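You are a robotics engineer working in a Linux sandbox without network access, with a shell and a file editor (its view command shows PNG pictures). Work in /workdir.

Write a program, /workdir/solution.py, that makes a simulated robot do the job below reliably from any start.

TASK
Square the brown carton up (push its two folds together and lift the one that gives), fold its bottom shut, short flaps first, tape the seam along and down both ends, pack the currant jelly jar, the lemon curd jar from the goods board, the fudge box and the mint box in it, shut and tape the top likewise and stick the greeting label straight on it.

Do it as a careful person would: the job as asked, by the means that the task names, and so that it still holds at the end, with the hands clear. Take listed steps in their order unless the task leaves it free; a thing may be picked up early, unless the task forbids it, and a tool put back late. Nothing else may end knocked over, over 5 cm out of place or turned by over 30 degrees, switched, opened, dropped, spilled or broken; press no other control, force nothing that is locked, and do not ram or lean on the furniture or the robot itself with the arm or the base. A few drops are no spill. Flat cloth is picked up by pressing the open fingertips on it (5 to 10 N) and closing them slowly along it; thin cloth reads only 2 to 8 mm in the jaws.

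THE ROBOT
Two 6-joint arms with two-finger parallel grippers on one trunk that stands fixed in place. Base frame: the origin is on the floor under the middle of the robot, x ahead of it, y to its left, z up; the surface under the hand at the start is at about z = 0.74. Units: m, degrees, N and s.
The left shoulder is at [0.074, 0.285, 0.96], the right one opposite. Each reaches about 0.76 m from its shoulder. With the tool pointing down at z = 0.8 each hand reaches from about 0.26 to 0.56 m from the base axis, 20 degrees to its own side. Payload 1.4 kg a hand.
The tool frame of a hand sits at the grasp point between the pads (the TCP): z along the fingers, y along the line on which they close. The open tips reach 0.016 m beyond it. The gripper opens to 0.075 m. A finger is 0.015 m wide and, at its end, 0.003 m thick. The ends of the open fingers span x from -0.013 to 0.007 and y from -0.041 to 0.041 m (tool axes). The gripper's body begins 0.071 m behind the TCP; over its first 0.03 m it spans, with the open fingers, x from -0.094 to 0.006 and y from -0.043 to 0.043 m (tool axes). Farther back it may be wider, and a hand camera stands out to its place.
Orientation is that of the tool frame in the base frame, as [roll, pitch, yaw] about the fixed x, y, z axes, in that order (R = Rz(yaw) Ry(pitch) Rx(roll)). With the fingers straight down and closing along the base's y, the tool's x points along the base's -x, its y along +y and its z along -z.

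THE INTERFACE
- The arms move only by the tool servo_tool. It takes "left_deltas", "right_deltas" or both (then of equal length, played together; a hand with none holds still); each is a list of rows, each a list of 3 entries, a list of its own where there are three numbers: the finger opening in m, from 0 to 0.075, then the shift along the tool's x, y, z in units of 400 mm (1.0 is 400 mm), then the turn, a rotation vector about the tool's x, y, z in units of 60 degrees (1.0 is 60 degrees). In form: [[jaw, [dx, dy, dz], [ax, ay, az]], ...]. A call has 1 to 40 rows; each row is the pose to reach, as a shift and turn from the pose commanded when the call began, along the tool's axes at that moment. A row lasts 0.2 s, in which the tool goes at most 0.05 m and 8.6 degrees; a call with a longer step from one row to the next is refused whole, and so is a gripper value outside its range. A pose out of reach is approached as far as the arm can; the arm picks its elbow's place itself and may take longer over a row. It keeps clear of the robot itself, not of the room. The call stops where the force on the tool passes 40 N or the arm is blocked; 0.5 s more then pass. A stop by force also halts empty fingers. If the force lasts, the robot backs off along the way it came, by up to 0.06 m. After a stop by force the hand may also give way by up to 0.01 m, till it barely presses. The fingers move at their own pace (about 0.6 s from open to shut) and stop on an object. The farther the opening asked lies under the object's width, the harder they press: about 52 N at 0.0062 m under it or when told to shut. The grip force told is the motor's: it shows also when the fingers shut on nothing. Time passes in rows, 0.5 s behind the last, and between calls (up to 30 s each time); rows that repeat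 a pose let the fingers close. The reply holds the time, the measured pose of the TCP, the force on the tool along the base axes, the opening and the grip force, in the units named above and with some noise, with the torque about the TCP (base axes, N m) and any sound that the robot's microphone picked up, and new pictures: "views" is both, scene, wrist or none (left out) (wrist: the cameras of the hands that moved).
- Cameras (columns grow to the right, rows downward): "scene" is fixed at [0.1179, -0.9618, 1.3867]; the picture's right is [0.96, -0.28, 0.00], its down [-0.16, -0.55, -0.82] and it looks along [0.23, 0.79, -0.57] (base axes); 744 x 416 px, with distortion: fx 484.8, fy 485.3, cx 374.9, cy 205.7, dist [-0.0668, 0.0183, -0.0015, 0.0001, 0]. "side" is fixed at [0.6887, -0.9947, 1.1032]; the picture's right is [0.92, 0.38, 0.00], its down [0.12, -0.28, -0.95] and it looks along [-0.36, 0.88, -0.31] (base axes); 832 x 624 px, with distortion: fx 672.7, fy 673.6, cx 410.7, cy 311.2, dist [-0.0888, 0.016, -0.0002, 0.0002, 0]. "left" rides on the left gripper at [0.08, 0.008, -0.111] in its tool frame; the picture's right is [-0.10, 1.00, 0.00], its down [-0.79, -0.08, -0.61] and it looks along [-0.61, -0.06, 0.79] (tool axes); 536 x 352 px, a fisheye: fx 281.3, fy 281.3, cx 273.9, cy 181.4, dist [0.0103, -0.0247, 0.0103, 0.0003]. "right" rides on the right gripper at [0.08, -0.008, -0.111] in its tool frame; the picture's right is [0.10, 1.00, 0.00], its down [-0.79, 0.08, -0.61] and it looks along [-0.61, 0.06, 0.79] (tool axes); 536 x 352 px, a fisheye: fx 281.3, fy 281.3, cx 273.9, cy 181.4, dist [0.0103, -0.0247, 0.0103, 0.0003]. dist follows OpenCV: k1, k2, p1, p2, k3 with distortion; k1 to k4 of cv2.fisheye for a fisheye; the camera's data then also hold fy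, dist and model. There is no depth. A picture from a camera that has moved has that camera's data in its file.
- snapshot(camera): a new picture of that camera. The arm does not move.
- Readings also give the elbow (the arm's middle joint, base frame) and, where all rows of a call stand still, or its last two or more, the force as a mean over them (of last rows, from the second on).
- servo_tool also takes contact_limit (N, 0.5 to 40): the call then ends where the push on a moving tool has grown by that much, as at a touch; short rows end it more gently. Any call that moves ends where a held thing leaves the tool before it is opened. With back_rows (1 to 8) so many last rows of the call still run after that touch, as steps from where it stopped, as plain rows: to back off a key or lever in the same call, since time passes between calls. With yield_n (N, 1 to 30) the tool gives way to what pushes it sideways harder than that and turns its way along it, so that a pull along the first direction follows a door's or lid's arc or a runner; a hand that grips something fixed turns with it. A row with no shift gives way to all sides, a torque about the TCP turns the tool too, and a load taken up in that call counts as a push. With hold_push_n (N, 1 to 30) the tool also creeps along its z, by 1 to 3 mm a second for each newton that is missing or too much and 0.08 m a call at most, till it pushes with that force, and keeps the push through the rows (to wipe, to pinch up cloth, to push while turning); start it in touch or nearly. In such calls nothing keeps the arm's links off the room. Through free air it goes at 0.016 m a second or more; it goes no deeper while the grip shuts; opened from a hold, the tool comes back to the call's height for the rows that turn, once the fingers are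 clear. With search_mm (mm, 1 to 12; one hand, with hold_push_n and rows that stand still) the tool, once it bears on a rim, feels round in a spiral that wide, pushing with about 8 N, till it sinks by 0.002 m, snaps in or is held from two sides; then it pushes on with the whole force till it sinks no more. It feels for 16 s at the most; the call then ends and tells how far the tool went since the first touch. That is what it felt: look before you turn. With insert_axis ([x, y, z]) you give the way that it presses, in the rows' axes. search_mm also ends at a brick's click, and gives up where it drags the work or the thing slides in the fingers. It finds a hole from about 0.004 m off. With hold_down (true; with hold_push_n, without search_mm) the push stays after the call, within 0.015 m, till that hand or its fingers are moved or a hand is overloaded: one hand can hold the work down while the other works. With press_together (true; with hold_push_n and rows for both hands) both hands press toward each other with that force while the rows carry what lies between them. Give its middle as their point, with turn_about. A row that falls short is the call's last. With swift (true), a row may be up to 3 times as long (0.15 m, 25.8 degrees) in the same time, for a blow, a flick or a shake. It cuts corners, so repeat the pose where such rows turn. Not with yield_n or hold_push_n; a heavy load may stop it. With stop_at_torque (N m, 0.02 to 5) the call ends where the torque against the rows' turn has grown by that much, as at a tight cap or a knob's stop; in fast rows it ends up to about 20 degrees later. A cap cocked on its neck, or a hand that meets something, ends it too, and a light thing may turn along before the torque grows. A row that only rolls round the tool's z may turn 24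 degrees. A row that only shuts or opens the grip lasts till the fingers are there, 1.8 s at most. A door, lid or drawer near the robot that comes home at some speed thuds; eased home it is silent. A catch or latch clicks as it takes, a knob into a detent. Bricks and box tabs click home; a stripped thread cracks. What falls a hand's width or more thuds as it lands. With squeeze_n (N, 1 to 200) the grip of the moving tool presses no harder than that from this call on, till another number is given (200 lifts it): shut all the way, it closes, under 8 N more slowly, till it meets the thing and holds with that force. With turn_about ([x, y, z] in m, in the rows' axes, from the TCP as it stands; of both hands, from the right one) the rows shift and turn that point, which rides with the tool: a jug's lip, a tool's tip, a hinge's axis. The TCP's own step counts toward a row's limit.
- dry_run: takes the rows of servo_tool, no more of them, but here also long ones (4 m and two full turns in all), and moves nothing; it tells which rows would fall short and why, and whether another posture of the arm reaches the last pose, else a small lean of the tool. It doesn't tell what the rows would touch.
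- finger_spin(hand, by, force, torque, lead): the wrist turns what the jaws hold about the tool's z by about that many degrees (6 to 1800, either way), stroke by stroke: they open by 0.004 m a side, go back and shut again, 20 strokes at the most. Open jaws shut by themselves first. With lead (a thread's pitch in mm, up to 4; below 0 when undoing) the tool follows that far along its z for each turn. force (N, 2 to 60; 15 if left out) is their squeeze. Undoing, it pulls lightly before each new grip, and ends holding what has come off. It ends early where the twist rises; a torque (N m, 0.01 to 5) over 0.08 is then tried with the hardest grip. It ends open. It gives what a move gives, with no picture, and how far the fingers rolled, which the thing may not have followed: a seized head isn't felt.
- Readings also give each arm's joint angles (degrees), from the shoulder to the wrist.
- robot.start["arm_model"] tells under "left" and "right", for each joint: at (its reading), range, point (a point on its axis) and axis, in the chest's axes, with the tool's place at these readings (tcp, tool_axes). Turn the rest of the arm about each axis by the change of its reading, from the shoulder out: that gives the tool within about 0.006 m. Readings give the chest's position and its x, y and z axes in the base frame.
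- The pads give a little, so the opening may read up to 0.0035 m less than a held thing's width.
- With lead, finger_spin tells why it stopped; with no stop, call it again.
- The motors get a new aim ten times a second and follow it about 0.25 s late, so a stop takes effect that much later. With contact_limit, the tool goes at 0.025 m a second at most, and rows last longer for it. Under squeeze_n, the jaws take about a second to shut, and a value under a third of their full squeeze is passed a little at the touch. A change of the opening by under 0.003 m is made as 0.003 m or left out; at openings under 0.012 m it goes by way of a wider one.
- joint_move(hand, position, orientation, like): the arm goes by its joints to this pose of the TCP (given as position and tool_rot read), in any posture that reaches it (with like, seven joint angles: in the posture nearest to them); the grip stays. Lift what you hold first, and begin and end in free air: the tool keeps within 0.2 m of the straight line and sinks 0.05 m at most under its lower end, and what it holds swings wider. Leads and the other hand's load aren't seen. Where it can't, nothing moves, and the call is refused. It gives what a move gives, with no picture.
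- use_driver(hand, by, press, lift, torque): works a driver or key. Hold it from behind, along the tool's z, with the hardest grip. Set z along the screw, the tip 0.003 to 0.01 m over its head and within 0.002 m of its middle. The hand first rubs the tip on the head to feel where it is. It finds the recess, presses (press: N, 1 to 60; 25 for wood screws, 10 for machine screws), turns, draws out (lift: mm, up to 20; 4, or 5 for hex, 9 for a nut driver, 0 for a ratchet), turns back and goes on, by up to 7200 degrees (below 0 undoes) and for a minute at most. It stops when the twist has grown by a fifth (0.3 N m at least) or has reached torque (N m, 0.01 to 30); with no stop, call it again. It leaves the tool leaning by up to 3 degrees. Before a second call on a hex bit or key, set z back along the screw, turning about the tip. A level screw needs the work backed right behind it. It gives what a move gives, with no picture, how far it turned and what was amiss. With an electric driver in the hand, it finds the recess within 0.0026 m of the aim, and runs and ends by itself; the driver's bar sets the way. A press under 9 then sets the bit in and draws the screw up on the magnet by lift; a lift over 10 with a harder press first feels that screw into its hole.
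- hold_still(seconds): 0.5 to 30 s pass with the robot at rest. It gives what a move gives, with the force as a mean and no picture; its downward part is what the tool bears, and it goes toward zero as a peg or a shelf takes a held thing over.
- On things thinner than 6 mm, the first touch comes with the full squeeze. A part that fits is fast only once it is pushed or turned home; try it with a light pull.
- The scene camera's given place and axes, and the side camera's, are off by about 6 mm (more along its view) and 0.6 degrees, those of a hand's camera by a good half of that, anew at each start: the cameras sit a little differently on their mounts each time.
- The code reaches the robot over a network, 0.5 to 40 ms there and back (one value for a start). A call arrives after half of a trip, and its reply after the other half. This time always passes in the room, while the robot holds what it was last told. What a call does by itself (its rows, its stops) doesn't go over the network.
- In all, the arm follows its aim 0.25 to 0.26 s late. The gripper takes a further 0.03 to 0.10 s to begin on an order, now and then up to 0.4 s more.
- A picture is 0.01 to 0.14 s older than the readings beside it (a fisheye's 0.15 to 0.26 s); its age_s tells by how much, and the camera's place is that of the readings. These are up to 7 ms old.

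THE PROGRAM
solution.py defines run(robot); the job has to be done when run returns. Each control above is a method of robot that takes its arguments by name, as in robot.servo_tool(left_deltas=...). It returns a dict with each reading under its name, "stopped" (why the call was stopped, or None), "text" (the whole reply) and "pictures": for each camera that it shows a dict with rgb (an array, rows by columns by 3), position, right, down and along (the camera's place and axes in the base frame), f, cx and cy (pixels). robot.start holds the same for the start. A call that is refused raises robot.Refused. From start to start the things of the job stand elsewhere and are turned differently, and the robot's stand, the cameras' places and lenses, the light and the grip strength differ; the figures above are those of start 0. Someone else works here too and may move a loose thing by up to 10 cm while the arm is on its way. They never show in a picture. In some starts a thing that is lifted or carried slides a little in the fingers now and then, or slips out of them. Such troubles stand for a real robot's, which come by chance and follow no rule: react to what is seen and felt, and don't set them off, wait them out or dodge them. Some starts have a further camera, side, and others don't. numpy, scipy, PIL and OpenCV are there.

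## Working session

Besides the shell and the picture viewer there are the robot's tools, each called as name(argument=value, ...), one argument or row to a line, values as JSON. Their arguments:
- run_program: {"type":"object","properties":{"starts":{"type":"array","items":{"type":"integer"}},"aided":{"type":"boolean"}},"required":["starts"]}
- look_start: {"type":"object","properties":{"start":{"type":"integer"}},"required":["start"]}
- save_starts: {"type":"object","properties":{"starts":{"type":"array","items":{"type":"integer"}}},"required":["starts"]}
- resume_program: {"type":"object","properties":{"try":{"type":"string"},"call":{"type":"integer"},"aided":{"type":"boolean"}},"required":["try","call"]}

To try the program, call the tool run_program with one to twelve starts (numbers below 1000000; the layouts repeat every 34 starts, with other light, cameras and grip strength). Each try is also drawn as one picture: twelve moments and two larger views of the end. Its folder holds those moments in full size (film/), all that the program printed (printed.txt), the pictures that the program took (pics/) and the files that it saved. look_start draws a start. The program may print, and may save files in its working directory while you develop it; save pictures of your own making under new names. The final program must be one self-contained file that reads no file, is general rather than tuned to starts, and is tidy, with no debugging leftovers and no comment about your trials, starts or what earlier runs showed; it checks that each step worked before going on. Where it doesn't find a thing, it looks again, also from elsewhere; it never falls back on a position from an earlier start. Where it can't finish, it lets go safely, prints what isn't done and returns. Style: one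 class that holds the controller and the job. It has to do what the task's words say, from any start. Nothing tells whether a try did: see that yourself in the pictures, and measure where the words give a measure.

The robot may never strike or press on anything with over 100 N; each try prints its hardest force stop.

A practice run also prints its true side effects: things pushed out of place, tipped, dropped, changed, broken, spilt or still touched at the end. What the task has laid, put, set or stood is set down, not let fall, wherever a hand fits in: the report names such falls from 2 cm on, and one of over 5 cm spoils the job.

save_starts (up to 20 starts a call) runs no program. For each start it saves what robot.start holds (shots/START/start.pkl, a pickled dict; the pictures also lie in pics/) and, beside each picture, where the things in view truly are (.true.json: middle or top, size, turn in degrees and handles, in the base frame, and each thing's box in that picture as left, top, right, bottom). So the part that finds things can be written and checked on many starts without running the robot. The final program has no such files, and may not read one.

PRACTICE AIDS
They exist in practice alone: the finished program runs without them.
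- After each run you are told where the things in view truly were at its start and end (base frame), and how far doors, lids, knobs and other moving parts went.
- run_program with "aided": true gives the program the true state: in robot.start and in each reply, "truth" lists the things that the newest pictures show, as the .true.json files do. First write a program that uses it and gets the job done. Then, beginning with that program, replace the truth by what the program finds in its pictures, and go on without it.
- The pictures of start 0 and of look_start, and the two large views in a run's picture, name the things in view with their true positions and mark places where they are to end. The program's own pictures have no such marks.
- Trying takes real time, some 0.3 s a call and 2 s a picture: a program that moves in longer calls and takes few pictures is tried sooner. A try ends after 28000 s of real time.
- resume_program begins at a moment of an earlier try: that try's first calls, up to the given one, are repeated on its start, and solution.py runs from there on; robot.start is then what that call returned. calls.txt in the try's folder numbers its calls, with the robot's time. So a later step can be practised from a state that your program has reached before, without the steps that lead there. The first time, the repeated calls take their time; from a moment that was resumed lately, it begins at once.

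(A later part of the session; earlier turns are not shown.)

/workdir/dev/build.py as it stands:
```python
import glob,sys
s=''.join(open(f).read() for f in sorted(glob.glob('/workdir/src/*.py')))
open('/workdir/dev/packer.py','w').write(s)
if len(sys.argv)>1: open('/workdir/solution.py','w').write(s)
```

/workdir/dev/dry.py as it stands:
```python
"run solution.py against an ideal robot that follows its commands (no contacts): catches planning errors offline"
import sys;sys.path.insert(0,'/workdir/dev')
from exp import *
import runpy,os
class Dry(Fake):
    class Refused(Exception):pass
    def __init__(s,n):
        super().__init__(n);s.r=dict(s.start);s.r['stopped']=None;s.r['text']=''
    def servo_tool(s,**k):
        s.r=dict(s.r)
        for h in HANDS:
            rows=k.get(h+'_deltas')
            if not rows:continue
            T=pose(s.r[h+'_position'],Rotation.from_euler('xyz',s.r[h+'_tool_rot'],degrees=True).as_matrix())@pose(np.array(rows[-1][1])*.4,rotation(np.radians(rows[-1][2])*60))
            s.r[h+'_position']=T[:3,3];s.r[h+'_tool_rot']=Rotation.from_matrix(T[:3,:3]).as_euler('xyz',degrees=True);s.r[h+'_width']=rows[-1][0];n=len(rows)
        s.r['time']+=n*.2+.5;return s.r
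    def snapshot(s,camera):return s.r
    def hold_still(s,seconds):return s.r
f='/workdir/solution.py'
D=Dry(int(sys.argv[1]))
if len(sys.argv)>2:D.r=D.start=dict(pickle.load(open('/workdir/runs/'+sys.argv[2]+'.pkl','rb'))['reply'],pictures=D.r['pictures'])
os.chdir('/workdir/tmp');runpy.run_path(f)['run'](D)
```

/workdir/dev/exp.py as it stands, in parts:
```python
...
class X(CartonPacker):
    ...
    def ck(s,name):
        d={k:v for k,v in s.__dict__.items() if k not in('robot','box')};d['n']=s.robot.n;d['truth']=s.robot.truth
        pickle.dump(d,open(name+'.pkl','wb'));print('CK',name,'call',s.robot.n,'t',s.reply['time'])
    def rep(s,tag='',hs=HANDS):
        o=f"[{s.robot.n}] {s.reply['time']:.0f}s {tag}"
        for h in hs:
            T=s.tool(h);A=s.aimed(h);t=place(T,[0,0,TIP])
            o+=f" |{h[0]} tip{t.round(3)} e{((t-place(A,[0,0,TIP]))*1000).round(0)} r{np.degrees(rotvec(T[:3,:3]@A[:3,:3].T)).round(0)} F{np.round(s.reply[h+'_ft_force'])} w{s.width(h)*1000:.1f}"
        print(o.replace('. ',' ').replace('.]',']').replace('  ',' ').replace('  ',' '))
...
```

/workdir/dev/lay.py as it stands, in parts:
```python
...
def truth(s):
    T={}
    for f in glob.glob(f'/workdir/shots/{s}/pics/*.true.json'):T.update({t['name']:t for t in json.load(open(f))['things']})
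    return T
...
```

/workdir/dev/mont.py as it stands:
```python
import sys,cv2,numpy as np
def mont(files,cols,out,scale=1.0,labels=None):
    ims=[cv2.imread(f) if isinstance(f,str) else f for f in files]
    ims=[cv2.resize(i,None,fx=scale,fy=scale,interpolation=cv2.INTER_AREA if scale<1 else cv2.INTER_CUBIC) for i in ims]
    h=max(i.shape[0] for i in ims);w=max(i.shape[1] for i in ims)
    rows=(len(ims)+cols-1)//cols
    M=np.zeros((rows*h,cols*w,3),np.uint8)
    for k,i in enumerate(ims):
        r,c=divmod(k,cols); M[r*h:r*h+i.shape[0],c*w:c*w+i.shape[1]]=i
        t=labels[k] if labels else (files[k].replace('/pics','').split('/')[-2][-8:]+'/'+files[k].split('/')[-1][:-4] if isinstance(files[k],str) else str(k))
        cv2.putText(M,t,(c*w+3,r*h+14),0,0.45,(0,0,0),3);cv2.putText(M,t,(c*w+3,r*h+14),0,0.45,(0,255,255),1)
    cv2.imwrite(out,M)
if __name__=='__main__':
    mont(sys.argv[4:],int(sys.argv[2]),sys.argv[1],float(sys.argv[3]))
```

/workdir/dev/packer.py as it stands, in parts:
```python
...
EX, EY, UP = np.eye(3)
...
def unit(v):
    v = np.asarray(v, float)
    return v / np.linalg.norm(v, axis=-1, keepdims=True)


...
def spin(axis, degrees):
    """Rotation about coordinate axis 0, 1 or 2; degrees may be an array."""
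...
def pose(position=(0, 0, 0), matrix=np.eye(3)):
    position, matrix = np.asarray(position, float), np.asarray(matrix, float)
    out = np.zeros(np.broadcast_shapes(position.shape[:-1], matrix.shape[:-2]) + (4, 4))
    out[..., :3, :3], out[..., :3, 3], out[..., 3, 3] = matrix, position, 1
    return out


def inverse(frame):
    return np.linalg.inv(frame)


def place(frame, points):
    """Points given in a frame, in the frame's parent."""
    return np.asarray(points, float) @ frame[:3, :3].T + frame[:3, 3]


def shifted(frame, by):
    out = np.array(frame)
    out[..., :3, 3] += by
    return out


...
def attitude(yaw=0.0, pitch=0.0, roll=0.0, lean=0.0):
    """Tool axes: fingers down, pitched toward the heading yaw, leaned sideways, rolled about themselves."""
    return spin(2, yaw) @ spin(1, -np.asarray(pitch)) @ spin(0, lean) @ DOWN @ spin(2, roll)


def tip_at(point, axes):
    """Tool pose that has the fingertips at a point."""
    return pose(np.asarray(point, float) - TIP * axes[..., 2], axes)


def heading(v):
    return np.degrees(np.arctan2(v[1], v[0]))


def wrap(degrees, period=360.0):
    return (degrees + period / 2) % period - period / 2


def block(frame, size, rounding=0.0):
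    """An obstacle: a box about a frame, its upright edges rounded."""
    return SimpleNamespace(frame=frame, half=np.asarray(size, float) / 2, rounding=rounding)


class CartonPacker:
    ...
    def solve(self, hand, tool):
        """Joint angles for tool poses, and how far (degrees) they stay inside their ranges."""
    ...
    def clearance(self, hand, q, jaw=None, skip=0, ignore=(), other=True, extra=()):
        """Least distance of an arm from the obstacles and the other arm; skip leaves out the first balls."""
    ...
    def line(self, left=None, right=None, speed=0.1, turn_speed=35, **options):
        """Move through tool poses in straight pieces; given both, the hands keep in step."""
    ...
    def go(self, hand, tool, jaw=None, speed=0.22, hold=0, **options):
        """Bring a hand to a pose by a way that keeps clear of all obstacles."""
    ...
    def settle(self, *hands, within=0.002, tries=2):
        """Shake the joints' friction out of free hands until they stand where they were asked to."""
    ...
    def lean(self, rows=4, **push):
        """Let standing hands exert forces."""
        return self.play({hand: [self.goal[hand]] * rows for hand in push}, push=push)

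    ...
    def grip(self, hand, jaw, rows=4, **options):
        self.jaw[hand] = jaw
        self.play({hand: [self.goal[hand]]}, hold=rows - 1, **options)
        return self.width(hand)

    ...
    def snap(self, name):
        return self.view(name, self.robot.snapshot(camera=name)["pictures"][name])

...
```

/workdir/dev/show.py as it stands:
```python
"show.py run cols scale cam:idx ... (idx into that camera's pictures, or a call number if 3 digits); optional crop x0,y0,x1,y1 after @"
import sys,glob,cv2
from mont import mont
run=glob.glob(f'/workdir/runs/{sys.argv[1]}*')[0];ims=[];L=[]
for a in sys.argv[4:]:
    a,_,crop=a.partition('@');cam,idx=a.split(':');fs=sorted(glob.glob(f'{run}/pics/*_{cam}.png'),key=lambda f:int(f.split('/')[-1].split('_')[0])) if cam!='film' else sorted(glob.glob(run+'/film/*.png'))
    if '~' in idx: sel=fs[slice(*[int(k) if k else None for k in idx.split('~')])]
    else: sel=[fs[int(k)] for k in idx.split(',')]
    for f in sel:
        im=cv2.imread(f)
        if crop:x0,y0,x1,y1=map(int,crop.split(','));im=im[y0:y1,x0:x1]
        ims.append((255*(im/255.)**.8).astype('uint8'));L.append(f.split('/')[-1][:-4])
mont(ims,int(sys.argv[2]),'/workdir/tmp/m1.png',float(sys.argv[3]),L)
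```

View /workdir/start0/pics/000_side.png

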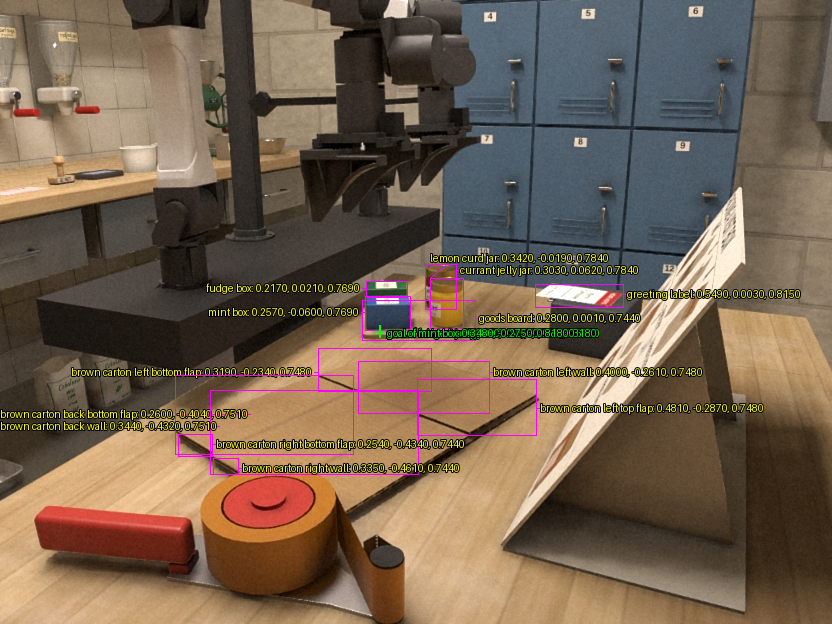

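```bash
cd /workdir; cat > solution.py <<'E'
import sys;sys.path.insert(0,'/workdir/dev')
from exp import *
def lab(b,cam):
    b.snap(cam);print({k:v for k,v in b.robot.truth.items() if 'label' in k})
def run(robot):
    b=X(robot,'053_start3/taped')
    t=b.T['greeting label'];L=pose(t['centre'],spin(2,t['yaw']));y=L[:3,1]
    print(b.B[:3,3],heading(b.B[:3,0]))
    b.obstacles['feeder']=block(L@pose([0,.025,-.038]),[.12,.11,.076])
    g=np.array(np.meshgrid([-30,-15,0,15,30],[60,70,80],[90,-90],indexing='ij')).reshape(3,-1)
    R=attitude(heading(y)+g[0],g[1],g[2]);p=place(L,[0,-.057+.018,0])
    T=np.stack([tip_at(p-.05*y,R),tip_at(p,R),tip_at(p-.1*y+.03*UP,R)],1)
    q,m=b.solve('left',T);c=b.clearance('left',q,jaw=.03).min(1)
    for k in range(len(R)):print(g[:,k],m[k].round(),c[k].round(3))
E
python3 dev/dry.py 3 053_start3/taped
```

```text
[ 0.4395 -0.1756  0.8663] 110.73356412083574
[-30  60  90] [35. 34. 38.] -0.002
[-30  60 -90] [26. 27. 24.] 0.011
[-30  70  90] [34. 33. 36.] -0.012
[-30  70 -90] [26. 27. 25.] 0.008
[-30  80  90] [29. 32. 25.] -0.016
[-30  80 -90] [26. 26. 22.] -0.006
[-15  60  90] [46. 40. 49.] -0.001
[-15  60 -90] [16. 17. 14.] 0.002
[-15  70  90] [42. 40. 44.] -0.007
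[-15  70 -90] [18. 20. 17.] -0.003
[-15  80  90] [36. 36. 33.] -0.015
[-15  80 -90] [22. 22. 21.] -0.006
[ 0 60 90] [38. 19. 35.] 0.003
[  0  60 -90] [3. 6. 0.] -0.021
[ 0 70 90] [33. 29. 29.] -0.009
[  0  70 -90] [ 9. 11.  7.] -0.021
[ 0 80 90] [29. 31. 25.] -0.01
[  0  80 -90] [17. 18. 15.] -0.022
[15 60 90] [  4. -54.  24.] -0.019
[ 15  60 -90] [-14. -10. -18.] -0.004
[15 70 90] [ 19. -29.  16.] -0.029
[ 15  70 -90] [ -5.  -1. -10.] -0.018
[15 80 90] [ 13. -17.  10.] -0.037
[ 15  80 -90] [ 8. 10.  4.] -0.016
[30 60 90] [-107. -158.  -67.] -0.02
[ 30  60 -90] [-38. -32. -45.] -0.008
[30 70 90] [ -88. -134.  -53.] -0.034
[ 30  70 -90] [-32. -24. -42.] -0.027
[30 80 90] [ -62. -107.  -29.] -0.037
[ 30  80 -90] [-16.  -8. -29.] -0.035
```

```bash
cd /workdir; cat > solution.py <<'E'
import sys;sys.path.insert(0,'/workdir/dev')
from exp import *
def lab(b,*cams):
    for cam in cams:
        b.snap(cam);print(cam,[{k:w for k,w in v.items() if k not in('box','name')} for k,v in b.robot.truth.items() if 'label' in k])
def run(robot):
    b=X(robot,'053_start3/taped')
    t=b.T['greeting label'];L=pose(t['centre'],spin(2,t['yaw']));y=L[:3,1]
    b.obstacles['feeder']=block(L@pose([0,.025,-.038]),[.12,.11,.076])
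    R=attitude(heading(y)-30,62,-90);p=place(L,[0,-.057+.018,0]);z=unit(R[:,2]*[1,1,0])
    b.go('left',tip_at(p-.05*z+.03*UP,R),.03);b.settle('left');lab(b,'left')
    b.line(left=tip_at(p-.035*z+.012*UP,R));b.line(left=tip_at(p,R),speed=.03);b.settle('left');b.rep('at',['left']);lab(b,'left','side')
    b.grip('left',0);b.rep('grip',['left']);lab(b,'left','side');b.ck('grip')
    b.line(left=tip_at(p-.03*y+.01*UP,R),speed=.03);b.rep('pull',['left']);lab(b,'left','side')
    b.line(left=tip_at(p-.1*y+.06*UP,R),speed=.05);b.rep('out',['left']);lab(b,'left','side');b.ck('out')
E
python3 dev/dry.py 3 053_start3/taped | tail -3
```

```text
left [{'centre': [0.71, 0.081, 0.815], 'size': [0.076, 0.114, 0.0], 'yaw': -79.0, 'tilt': 0, 'foot_top_z': [0.814, 0.816]}]
side [{'centre': [0.71, 0.081, 0.815], 'size': [0.076, 0.114, 0.0], 'yaw': -79.0, 'tilt': 0, 'foot_top_z': [0.814, 0.816]}]
CK out call 254 t 436.6999999999999
```

resume_program(
  try="053_start3",
  call=236,
  aided=true,
)

```text
start 3: the program ran to its end; ended at 434 s after 16 calls; force stops 0; side effects: visit label is still touched; picture: runs/065_start3/film.png
truly, at the start (base frame, m): brown carton middle [0.469, -0.156, 0.742], turned -86.0 degrees; currant jelly jar middle [0.5, 0.061, 0.784], turned 170.0 degrees; brown carton inside top [0.425, -0.159, 0.818], turned -86.0 degrees; lemon curd jar middle [0.411, 0.077, 0.784], turned 170.0 degrees; fudge box middle [0.516, 0.155, 0.769], turned 170.0 degrees; mint box middle [0.427, 0.17, 0.769], turned 170.0 degrees; greeting label middle [0.71, 0.081, 0.815], turned -79.0 degrees; brown carton left bottom flap middle [0.382, -0.132, 0.748], turned to 0.0 degrees (shut 90.0, open 0.0); brown carton front bottom flap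 middle [0.38, -0.162, 0.742], turned to 0.0 degrees (shut 90.0, open 0.0); brown carton left wall middle [0.467, -0.126, 0.748], turned to 2.0 degrees (shut 90.0, open 0.0); brown carton back bottom flap middle [0.391, -0.312, 0.751], turned to 0.0 degrees (shut 90.0, open 0.0); brown carton right bottom flap middle [0.397, -0.341, 0.744], turned to -0.0 degrees (shut 90.0, open 0.0); brown carton left top flap middle [0.552, -0.12, 0.748], turned to 0.0 degrees (shut 90.0, open 0.0); goods board middle [0.463, 0.115, 0.744], turned 170.0 degrees; brown carton back wall middle [0.479, -0.305, 0.751], turned to 178.0 degrees (shut 90.0, open 0.0); brown carton front top flap middle [0.558, -0.15, 0.742], turned to 0.0 degrees (shut 90.0, open 0.0)
truly, at the end (base frame, m): brown carton middle [0.512, -0.15, 0.866], turned 111.0 degrees; currant jelly jar middle [0.5, 0.061, 0.784], turned 170.0 degrees; brown carton inside top [0.44, -0.177, 0.911], turned 111.0 degrees; lemon curd jar middle [0.411, 0.077, 0.784], turned 170.0 degrees; fudge box middle [0.516, 0.155, 0.769], turned 170.0 degrees; mint box middle [0.427, 0.17, 0.769], turned 170.0 degrees; greeting label middle [0.602, 0.063, 0.846], turned -84.0 degrees; red tape gun middle [0.404, -0.575, 0.769], turned 44.0 degrees; goods board middle [0.463, 0.115, 0.744], turned 170.0 degrees; label feeder middle [0.735, 0.086, 0.777], turned -79.0 degrees; brown carton right bottom flap middle [0.414, -0.112, 0.913], turned to 89.9 degrees (shut 90.0, open 0.0); brown carton right top flap middle [0.402, -0.075, 0.781], turned to -0.0 degrees (shut 90.0, open 0.0); brown carton front top flap middle [0.511, -0.15, 0.778], turned to 1.5 degrees (shut 90.0, open 0.0); brown carton front bottom flap middle [0.476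, -0.163, 0.917], turned to 90.2 degrees (shut 90.0, open 0.0); brown carton back bottom flap middle [0.403, -0.188, 0.917], turned to 90.2 degrees (shut 90.0, open 0.0); brown carton left bottom flap middle [0.465, -0.239, 0.913], turned to 89.9 degrees (shut 90.0, open 0.0)
truly, parts that move: brown carton left bottom flap turns from 90 (shut) to 0 (open) degrees: 0 at the start, 0 to 89.9 on the way, 89.9 at the end; brown carton front bottom flap turns from 90 (shut) to 0 (open) degrees: 0 at the start, 0 to 90.2 on the way, 90.2 at the end; brown carton left wall turns from 90 (shut) to 0 (open) degrees: 2 at the start, 2 to 88.6 on the way, 88.6 at the end; brown carton back bottom flap turns from 90 (shut) to 0 (open) degrees: 0 at the start, 0 to 90.2 on the way, 90.2 at the end; brown carton right bottom flap turns from 90 (shut) to 0 (open) degrees: -0 at the start, -0 to 89.9 on the way, 89.9 at the end; brown carton left top flap turns from 90 (shut) to 0 (open) degrees: 0 at the start, 0 to 0 on the way, 0 at the end; brown carton back wall turns from 90 (shut) to 0 (open) degrees: 178 at the start, 91.4 to 178 on the way, 91.4 at the end; brown carton front top flap turns from 90 (shut) to 0 (open) degrees: 0 at the start, 0 to 1.5 on the way, 1.5 at the end
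, 0.0], 'yaw': -79.0, 'tilt': 0, 'foot_top_z': [0.814, 0.816]}, {'centre': [0.735, 0.086, 0.777], 'size': [0.12, 0.118, 0.075], 'yaw': -79.0, 'tilt': 0, 'foot_top_z': [0.74, 0.815]}]
[241] 428s at |l tip[0.671 0.074 0.816] e[-0 0 1] r[ 0 -0 -0] F[-1 1 0] w29.6
left [{'centre': [0.71, 0.081, 0.816], 'size': [0.076, 0.114, 0.0], 'yaw': -79.0, 'tilt': 0, 'foot_top_z': [0.815, 0.817]}, {'centre': [0.735, 0.086, 0.777], 'size': [0.12, 0.118, 0.075], 'yaw': -79.0, 'tilt': 0, 'foot_top_z': [0.74, 0.815]}]
side [{'centre': [0.71, 0.081, 0.816], 'size': [0.076, 0.114, 0.0], 'yaw': -79.0, 'tilt': 0, 'foot_top_z': [0.815, 0.817]}, {'centre': [0.735, 0.086, 0.777], 'size': [0.12, 0.118, 0.075], 'yaw': -79.0, 'tilt': 0, 'foot_top_z': [0.74, 0.815]}]
[244] 430s grip |l tip[0.674 0.074 0.824] e[2 0 9] r[-1 -1 0] F[-2 1 2] w0.2
left [{'centre': [0.713, 0.079, 0.828], 'size': [0.076, 0.114, 0.0], 'yaw': -83.0, 'tilt': 11, 'foot_top_z': [0.815, 0.841]}, {'centre': [0.735, 0.086, 0.777], 'size': [0.12, 0.118, 0.075], 'yaw': -79.0, 'tilt': 0, 'foot_top_z': [0.74, 0.815]}]
side [{'centre': [0.713, 0.079, 0.828], 'size': [0.076, 0.114, 0.0], 'yaw': -83.0, 'tilt': 11, 'foot_top_z': [0.815, 0.841]}, {'centre': [0.735, 0.086, 0.777], 'size': [0.12, 0.118, 0.075], 'yaw': -79.0, 'tilt': 0, 'foot_top_z': [0.74, 0.815]}]
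CK grip call 246 t 429.7
[247] 432s pull |l tip[0.64 0.069 0.818] e[-2 1 -7] r[-0 1 0] F[ 3 0 -2] w0.2
left [{'centre': [0.677, 0.069, 0.822], 'size': [0.076, 0.114, 0.0], 'yaw': -84.0, 'tilt': 25, 'foot_top_z': [0.801, 0.843]}, {'centre': [0.735, 0.086, 0.777], 'size': [0.12, 0.118, 0.075], 'yaw': -79.0, 'tilt': 0, 'foot_top_z': [0.74, 0.815]}]
side [{'centre': [0.677, 0.069, 0.822], 'size': [0.076, 0.114, 0.0], 'yaw': -84.0, 'tilt': 25, 'foot_top_z': [0.801, 0.843]}, {'centre': [0.735, 0.086, 0.777], 'size': [0.12, 0.118, 0.075], 'yaw': -79.0, 'tilt': 0, 'foot_top_z': [0.74, 0.815]}]
[250] 434s out |l tip[0.573 0.055 0.871] e[-0 1 -4] r[-0 0 0] F[ 4 -2 -2] w0.2
left [{'centre': [0.602, 0.063, 0.846], 'size': [0.076, 0.114, 0.0], 'yaw': -84.0, 'tilt': 41, 'foot_top_z': [0.806, 0.887]}, {'centre': [0.735, 0.086, 0.777], 'size': [0.12, 0.118, 0.075], 'yaw': -79.0, 'tilt': 0, 'foot_top_z': [0.74, 0.815]}]
side [{'centre': [0.602, 0.063, 0.846], 'size': [0.076, 0.114, 0.0], 'yaw': -84.0, 'tilt': 41, 'foot_top_z': [0.805, 0.887]}, {'centre': [0.735, 0.086, 0.777], 'size': [0.12, 0.118, 0.075], 'yaw': -79.0, 'tilt': 0, 'foot_top_z': [0.74, 0.815]}]
CK out call 252 t 434.0
```

```bash
cd /workdir/dev; rm -f ../tmp/m1.png; python3 show.py 065 3 1 left:-5~ side:-1~@300,150,832,500
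```

```text
(no output)
```

View /workdir/tmp/m1.png

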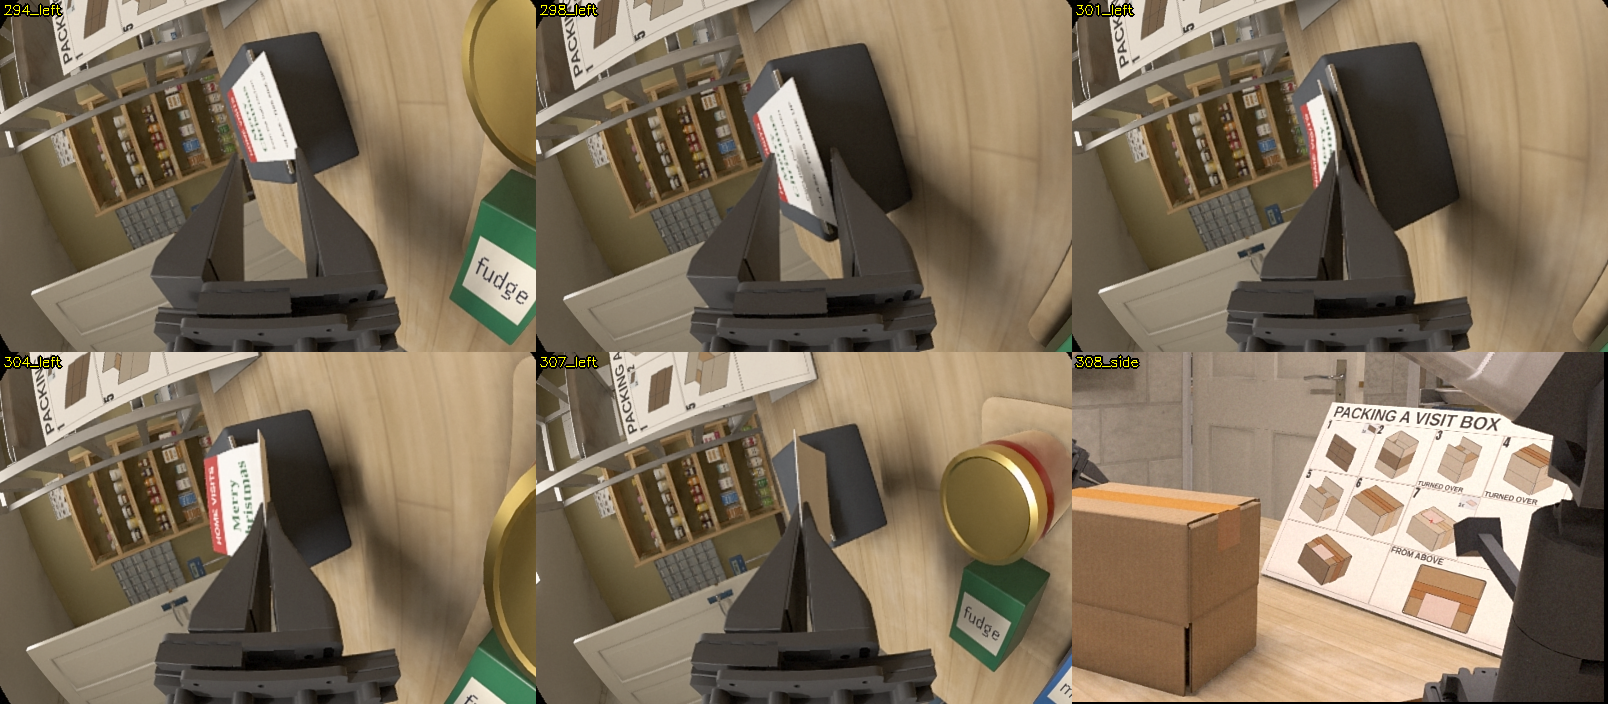

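```bash
cd /workdir
cat > solution.py <<'E'
import sys;sys.path.insert(0,'/workdir/dev')
from exp import *
def lab(b,*cams):
    for cam in cams:
        b.snap(cam)
    v=b.robot.truth.get('greeting label')
    if v:print(cam,(place(inverse(b.top),v['centre'])*1e3).round(),wrap(v['yaw']+90-heading(b.top[:3,0]),180).round(),v['tilt'],v['foot_top_z'])
def run(robot):
    b=X(robot,'065_start3/out')
    m=b.B[:3,0];b.top=pose(b.B[:3,3]+.0528*UP,spin(2,heading(-m)));P=lambda x,z,y=-.02:place(b.top,[x,y,z])
    R=attitude(heading(-m)-30,62,-90)
    arc=lambda a:tip_at(P(.057-.095*np.cos(np.radians(a)),.095*np.sin(np.radians(a))),R)
    print(b.solve('left',np.array([arc(a) for a in(50,25,6)]))[1],b.clearance('left',b.solve('left',arc(6))[0],skip=14))
    b.go('left',shifted(arc(45),.02*UP),speed=.15);b.settle('left');lab(b,'scene','side');b.ck('over')
    b.line(left=arc(45),speed=.03);lab(b,'side')
    b.line(left=[arc(a) for a in(35,25)],speed=.03);lab(b,'side')
    b.line(left=[arc(a) for a in(15,6)],speed=.03);b.rep('low',['left']);lab(b,'left','scene','side');b.ck('low')
    Q=attitude(35,35)
    b.go('right',tip_at(P(.035,.03),Q),0);b.settle('right');b.line(right=tip_at(P(.035,0),Q),speed=.02);b.lean(right=-5*UP);b.rep('press');lab(b,'right','scene','side');b.ck('press')
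    b.jaw['left']=.014;b.line(left=shifted(arc(6),.007*UP),hold=3);b.rep('open');lab(b,'left','side')
    b.line(left=shifted(arc(6),.012*UP-.03*R[:,2]),speed=.03);b.rep('out');lab(b,'left','side')
    b.line(left=shifted(arc(6),.03*UP-.07*R[:,2]),speed=.05);b.rep('out');lab(b,'left','scene','side');b.ck('free')
E
python3 dev/dry.py 3 065_start3/out | cut -c1-200
```

```text
[-7.8315 22.8774 26.1438] 0.009862598240252651Traceback (most recent call last):
  File "/workdir/dev/dry.py", line 22, in <module>
    os.chdir('/workdir/tmp');runpy.run_path(f)['run'](D)
                             ~~~~~~~~~~~~~~~~~~~~~~~~^^^
  File "/workdir/solution.py", line 14, in run
    b.go('left',shifted(arc(45),.02*UP),speed=.15);b.settle('left');lab(b,'scene','side');b.ck('over')
    ~~~~^^^^^^^^^^^^^^^^^^^^^^^^^^^^^^^^^^^^^^^^^^
  File "/workdir/dev/packer.py", line 457, in go
    raise Unfinished(f"a place is out of the {hand} arm's reach")
packer.Unfinished: a place is out of the left arm's reach
```

```bash
cd /workdir; cat > tmp/q.py <<'E'
import sys;sys.path.insert(0,'/workdir/dev')
from exp import *
def run(robot):
    b=X(robot,'065_start3/out')
    m=b.B[:3,0];b.top=pose(b.B[:3,3]+.0528*UP,spin(2,heading(-m)));P=lambda x,z,y=-.02:place(b.top,[x,y,z])
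    for dy in(-30,-20):
      for pi in(62,70,78):
        R=attitude(heading(-m)+dy,pi,-90)
        arc=lambda a:tip_at(P(.057-.095*np.cos(np.radians(a)),.095*np.sin(np.radians(a))),R)
        q,mm=b.solve('left',np.array([arc(a) for a in(60,25,6)]));print(dy,pi,np.degrees(q).round().tolist(),mm.round(),b.clearance('left',q,skip=14).round(3))
E
sed 's#/workdir/solution.py#/workdir/tmp/q.py#' dev/dry.py > dev/dryq.py; python3 dev/dryq.py 3 065_start3/out
```

```text
-30 62 [[37.0, 71.0, 14.0, 55.0, 38.0, 48.0], [35.0, 55.0, 53.0, 34.0, 37.0, 46.0], [34.0, 54.0, 61.0, 27.0, 36.0, 45.0]] [-34.  23.  26.] [0.016 0.015 0.01 ]
-30 70 [[36.0, 62.0, 38.0, 29.0, 32.0, 56.0], [34.0, 52.0, 65.0, 14.0, 31.0, 54.0], [33.0, 53.0, 71.0, 8.0, 30.0, 53.0]] [ 8. 21. 20.] [ 0.014  0.017 -0.003]
-30 78 [[35.0, 57.0, 55.0, 3.0, 28.0, 68.0], [33.0, 52.0, 74.0, -9.0, 26.0, 66.0], [32.0, 54.0, 79.0, -15.0, 26.0, 65.0]] [18. 16. 15.] [ 0.014  0.015 -0.012]
-20 62 [[38.0, 53.0, 49.0, 29.0, 46.0, 60.0], [35.0, 45.0, 73.0, 15.0, 44.0, 58.0], [35.0, 45.0, 79.0, 8.0, 44.0, 57.0]] [19. 34. 34.] [0.017 0.022 0.01 ]
-20 70 [[37.0, 49.0, 63.0, 8.0, 42.0, 67.0], [35.0, 44.0, 82.0, -4.0, 40.0, 65.0], [34.0, 46.0, 87.0, -10.0, 39.0, 64.0]] [31. 29. 29.] [ 0.019  0.023 -0.002]
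-20 78 [[36.0, 49.0, 73.0, -12.0, 38.0, 75.0], [34.0, 46.0, 88.0, -24.0, 36.0, 74.0], [33.0, 48.0, 92.0, -30.0, 36.0, 74.0]] [28. 26. 25.] [ 0.019  0.015 -0.012]
```

```bash
cd /workdir; sed -i 's/spin(2,heading(-m)));P/spin(2,heading(-m)+10));m=-b.top[:3,0];P/' solution.py; python3 dev/dry.py 3 065_start3/out | cut -c1-200 | tail -5
```

```text
[277] 462s out |l tip[ 0.402 -0.124 0.954] e[-1 3 -1] r[ 0 0 -0] F[ 4 -2 -2] w14.0 |r tip[ 0.42 -0.22 0.894] e[-20 -5 -25] r[-1 6 -0] F[-0 -1 -2] w0.0
side [-122.  262.  -72.] 65.0 41 [0.806, 0.887]
[280] 464s out |l tip[ 0.402 -0.089 0.991] e[-0 3 -1] r[-0 0 -0] F[ 4 -2 -2] w14.0 |r tip[ 0.42 -0.22 0.894] e[-20 -5 -25] r[-1 6 -0] F[-0 -1 -2] w0.0
side [-122.  262.  -72.] 65.0 41 [0.806, 0.887]
CK free call 283 t 463.9999999999999
```

resume_program(
  try="065_start3",
  call=252,
  aided=true,
)

```text
start 3: the program ran to its end; ended at 465 s after 30 calls; force stops 0; side effects: visit label is still touched; picture: runs/066_start3/film.png
truly, at the start (base frame, m): brown carton middle [0.469, -0.156, 0.742], turned -86.0 degrees; currant jelly jar middle [0.5, 0.061, 0.784], turned 170.0 degrees; brown carton inside top [0.425, -0.159, 0.818], turned -86.0 degrees; lemon curd jar middle [0.411, 0.077, 0.784], turned 170.0 degrees; fudge box middle [0.516, 0.155, 0.769], turned 170.0 degrees; mint box middle [0.427, 0.17, 0.769], turned 170.0 degrees; greeting label middle [0.71, 0.081, 0.815], turned -79.0 degrees; brown carton left bottom flap middle [0.382, -0.132, 0.748], turned to 0.0 degrees (shut 90.0, open 0.0); brown carton front bottom flap middle [0.38, -0.162, 0.742], turned to 0.0 degrees (shut 90.0, open 0.0); brown carton left wall middle [0.467, -0.126, 0.748], turned to 2.0 degrees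 (shut 90.0, open 0.0); brown carton back bottom flap middle [0.391, -0.312, 0.751], turned to 0.0 degrees (shut 90.0, open 0.0); brown carton right bottom flap middle [0.397, -0.341, 0.744], turned to -0.0 degrees (shut 90.0, open 0.0); brown carton left top flap middle [0.552, -0.12, 0.748], turned to 0.0 degrees (shut 90.0, open 0.0); goods board middle [0.463, 0.115, 0.744], turned 170.0 degrees; brown carton back wall middle [0.479, -0.305, 0.751], turned to 178.0 degrees (shut 90.0, open 0.0); brown carton front top flap middle [0.558, -0.15, 0.742], turned to 0.0 degrees (shut 90.0, open 0.0)
truly, at the end (base frame, m): brown carton middle [0.514, -0.149, 0.866], turned 111.0 degrees; currant jelly jar middle [0.5, 0.061, 0.784], turned 170.0 degrees; brown carton inside top [0.442, -0.176, 0.911], turned 111.0 degrees; lemon curd jar middle [0.411, 0.077, 0.784], turned 170.0 degrees; fudge box middle [0.516, 0.155, 0.769], turned 170.0 degrees; mint box middle [0.427, 0.17, 0.769], turned 170.0 degrees; greeting label middle [0.421, -0.184, 0.921], turned -152.0 degrees; brown carton left bottom flap middle [0.466, -0.239, 0.913], turned to 89.9 degrees (shut 90.0, open 0.0); brown carton back bottom flap middle [0.404, -0.187, 0.917], turned to 90.2 degrees (shut 90.0, open 0.0); brown carton front bottom flap middle [0.478, -0.163, 0.917], turned to 90.1 degrees (shut 90.0, open 0.0); brown carton right bottom flap middle [0.416, -0.111, 0.913], turned to 89.9 degrees (shut 90.0, open 0.0); brown carton left wall middle [0.479, -0.275, 0.866], turned to 88.6 degrees (shut 90.0, open 0.0); brown carton back wall middle [0.369, -0.2, 0.866], turned to 91.4 degrees (shut 90.0, open 0.0); brown carton right wall middle [0.403, -0.075, 0.866], turned to 88.6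 degrees (shut 90.0, open 0.0); brown carton left top flap middle [0.479, -0.275, 0.781], turned to 0.0 degrees (shut 90.0, open 0.0); brown carton back top flap middle [0.368, -0.201, 0.778], turned to -0.9 degrees (shut 90.0, open 0.0)
truly, parts that move: brown carton left bottom flap turns from 90 (shut) to 0 (open) degrees: 0 at the start, 0 to 89.9 on the way, 89.9 at the end; brown carton front bottom flap turns from 90 (shut) to 0 (open) degrees: 0 at the start, 0 to 90.2 on the way, 90.1 at the end; brown carton left wall turns from 90 (shut) to 0 (open) degrees: 2 at the start, 2 to 88.6 on the way, 88.6 at the end; brown carton back bottom flap turns from 90 (shut) to 0 (open) degrees: 0 at the start, 0 to 90.2 on the way, 90.2 at the end; brown carton right bottom flap turns from 90 (shut) to 0 (open) degrees: -0 at the start, -0 to 89.9 on the way, 89.9 at the end; brown carton left top flap turns from 90 (shut) to 0 (open) degrees: 0 at the start, 0 to 0 on the way, 0 at the end; brown carton back wall turns from 90 (shut) to 0 (open) degrees: 178 at the start, 91.4 to 178 on the way, 91.4 at the end; brown carton front top flap turns from 90 (shut) to 0 (open) degrees: 0 at the start, 0 to 1.8 on the way, 1.8 at the end
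[26.523  34.4937 34.2339] 0.009876001871021622
side [ 18. -19.  62.] -5.0 40 [0.941, 1.022]
CK over call 256 t 440.0
side [ 18. -18.  45.] -5.0 41 [0.923, 1.005]
side [  7. -22.  25.] -5.0 24 [0.919, 0.969]
[261] 445s low |l tip[ 0.403 -0.154 0.931] e[ 0 -1 2] r[-1 -1 -0] F[-4 2 -0] w0.2
side [  0. -24.  13.] -5.0 13 [0.919, 0.946]
CK low call 264 t 445.2
[269] 459s press |l tip[ 0.404 -0.154 0.931] e[ 1 -0 2] r[-1 -1 0] F[-0 -1 0] w0.2 |r tip[ 0.444 -0.216 0.927] e[4 0 8] r[ 0 -1 -0] F[ 0 -1 11] w0.0
side [  0. -22.  13.] -5.0 13 [0.919, 0.946]
CK press call 272 t 459.3
[273] 461s open |l tip[ 0.402 -0.152 0.932] e[-1 1 -4] r[ 0 1 -0] F[-1 0 -2] w14.3 |r tip[ 0.442 -0.216 0.924] e[ 2 -0 5] r[-0 -1 -0] F[-0 -1 8] w0.0
side [ -1. -21.   9.] -3.0 1 [0.919, 0.938]
[276] 463s out |l tip[ 0.403 -0.128 0.951] e[ 0 -0 -5] r[0 0 0] F[ 2 -2 -1] w14.3 |r tip[ 0.442 -0.216 0.924] e[ 2 -0 4] r[-0 -1 -0] F[-0 -2 8] w0.0
side [ -2. -20.   2.] -3.0 1 [0.919, 0.923]
[279] 464s out |l tip[ 0.402 -0.092 0.985] e[-0 -0 -7] r[1 1 0] F[ 2 -1 -1] w14.3 |r tip[ 0.442 -0.216 0.924] e[ 2 -0 4] r[-0 -1 -0] F[-1 -1 9] w0.0
side [ -2. -20.   2.] -3.0 1 [0.919, 0.923]
CK free call 282 t 464.5
```

```bash
cd /workdir/dev; rm -f ../tmp/m1.png; python3 show.py 066 4 1 side:-8~@150,100,550,400 left:-3~@70,0,470,300 right:-1@70,0,470,300
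```

```text
(no output)
```

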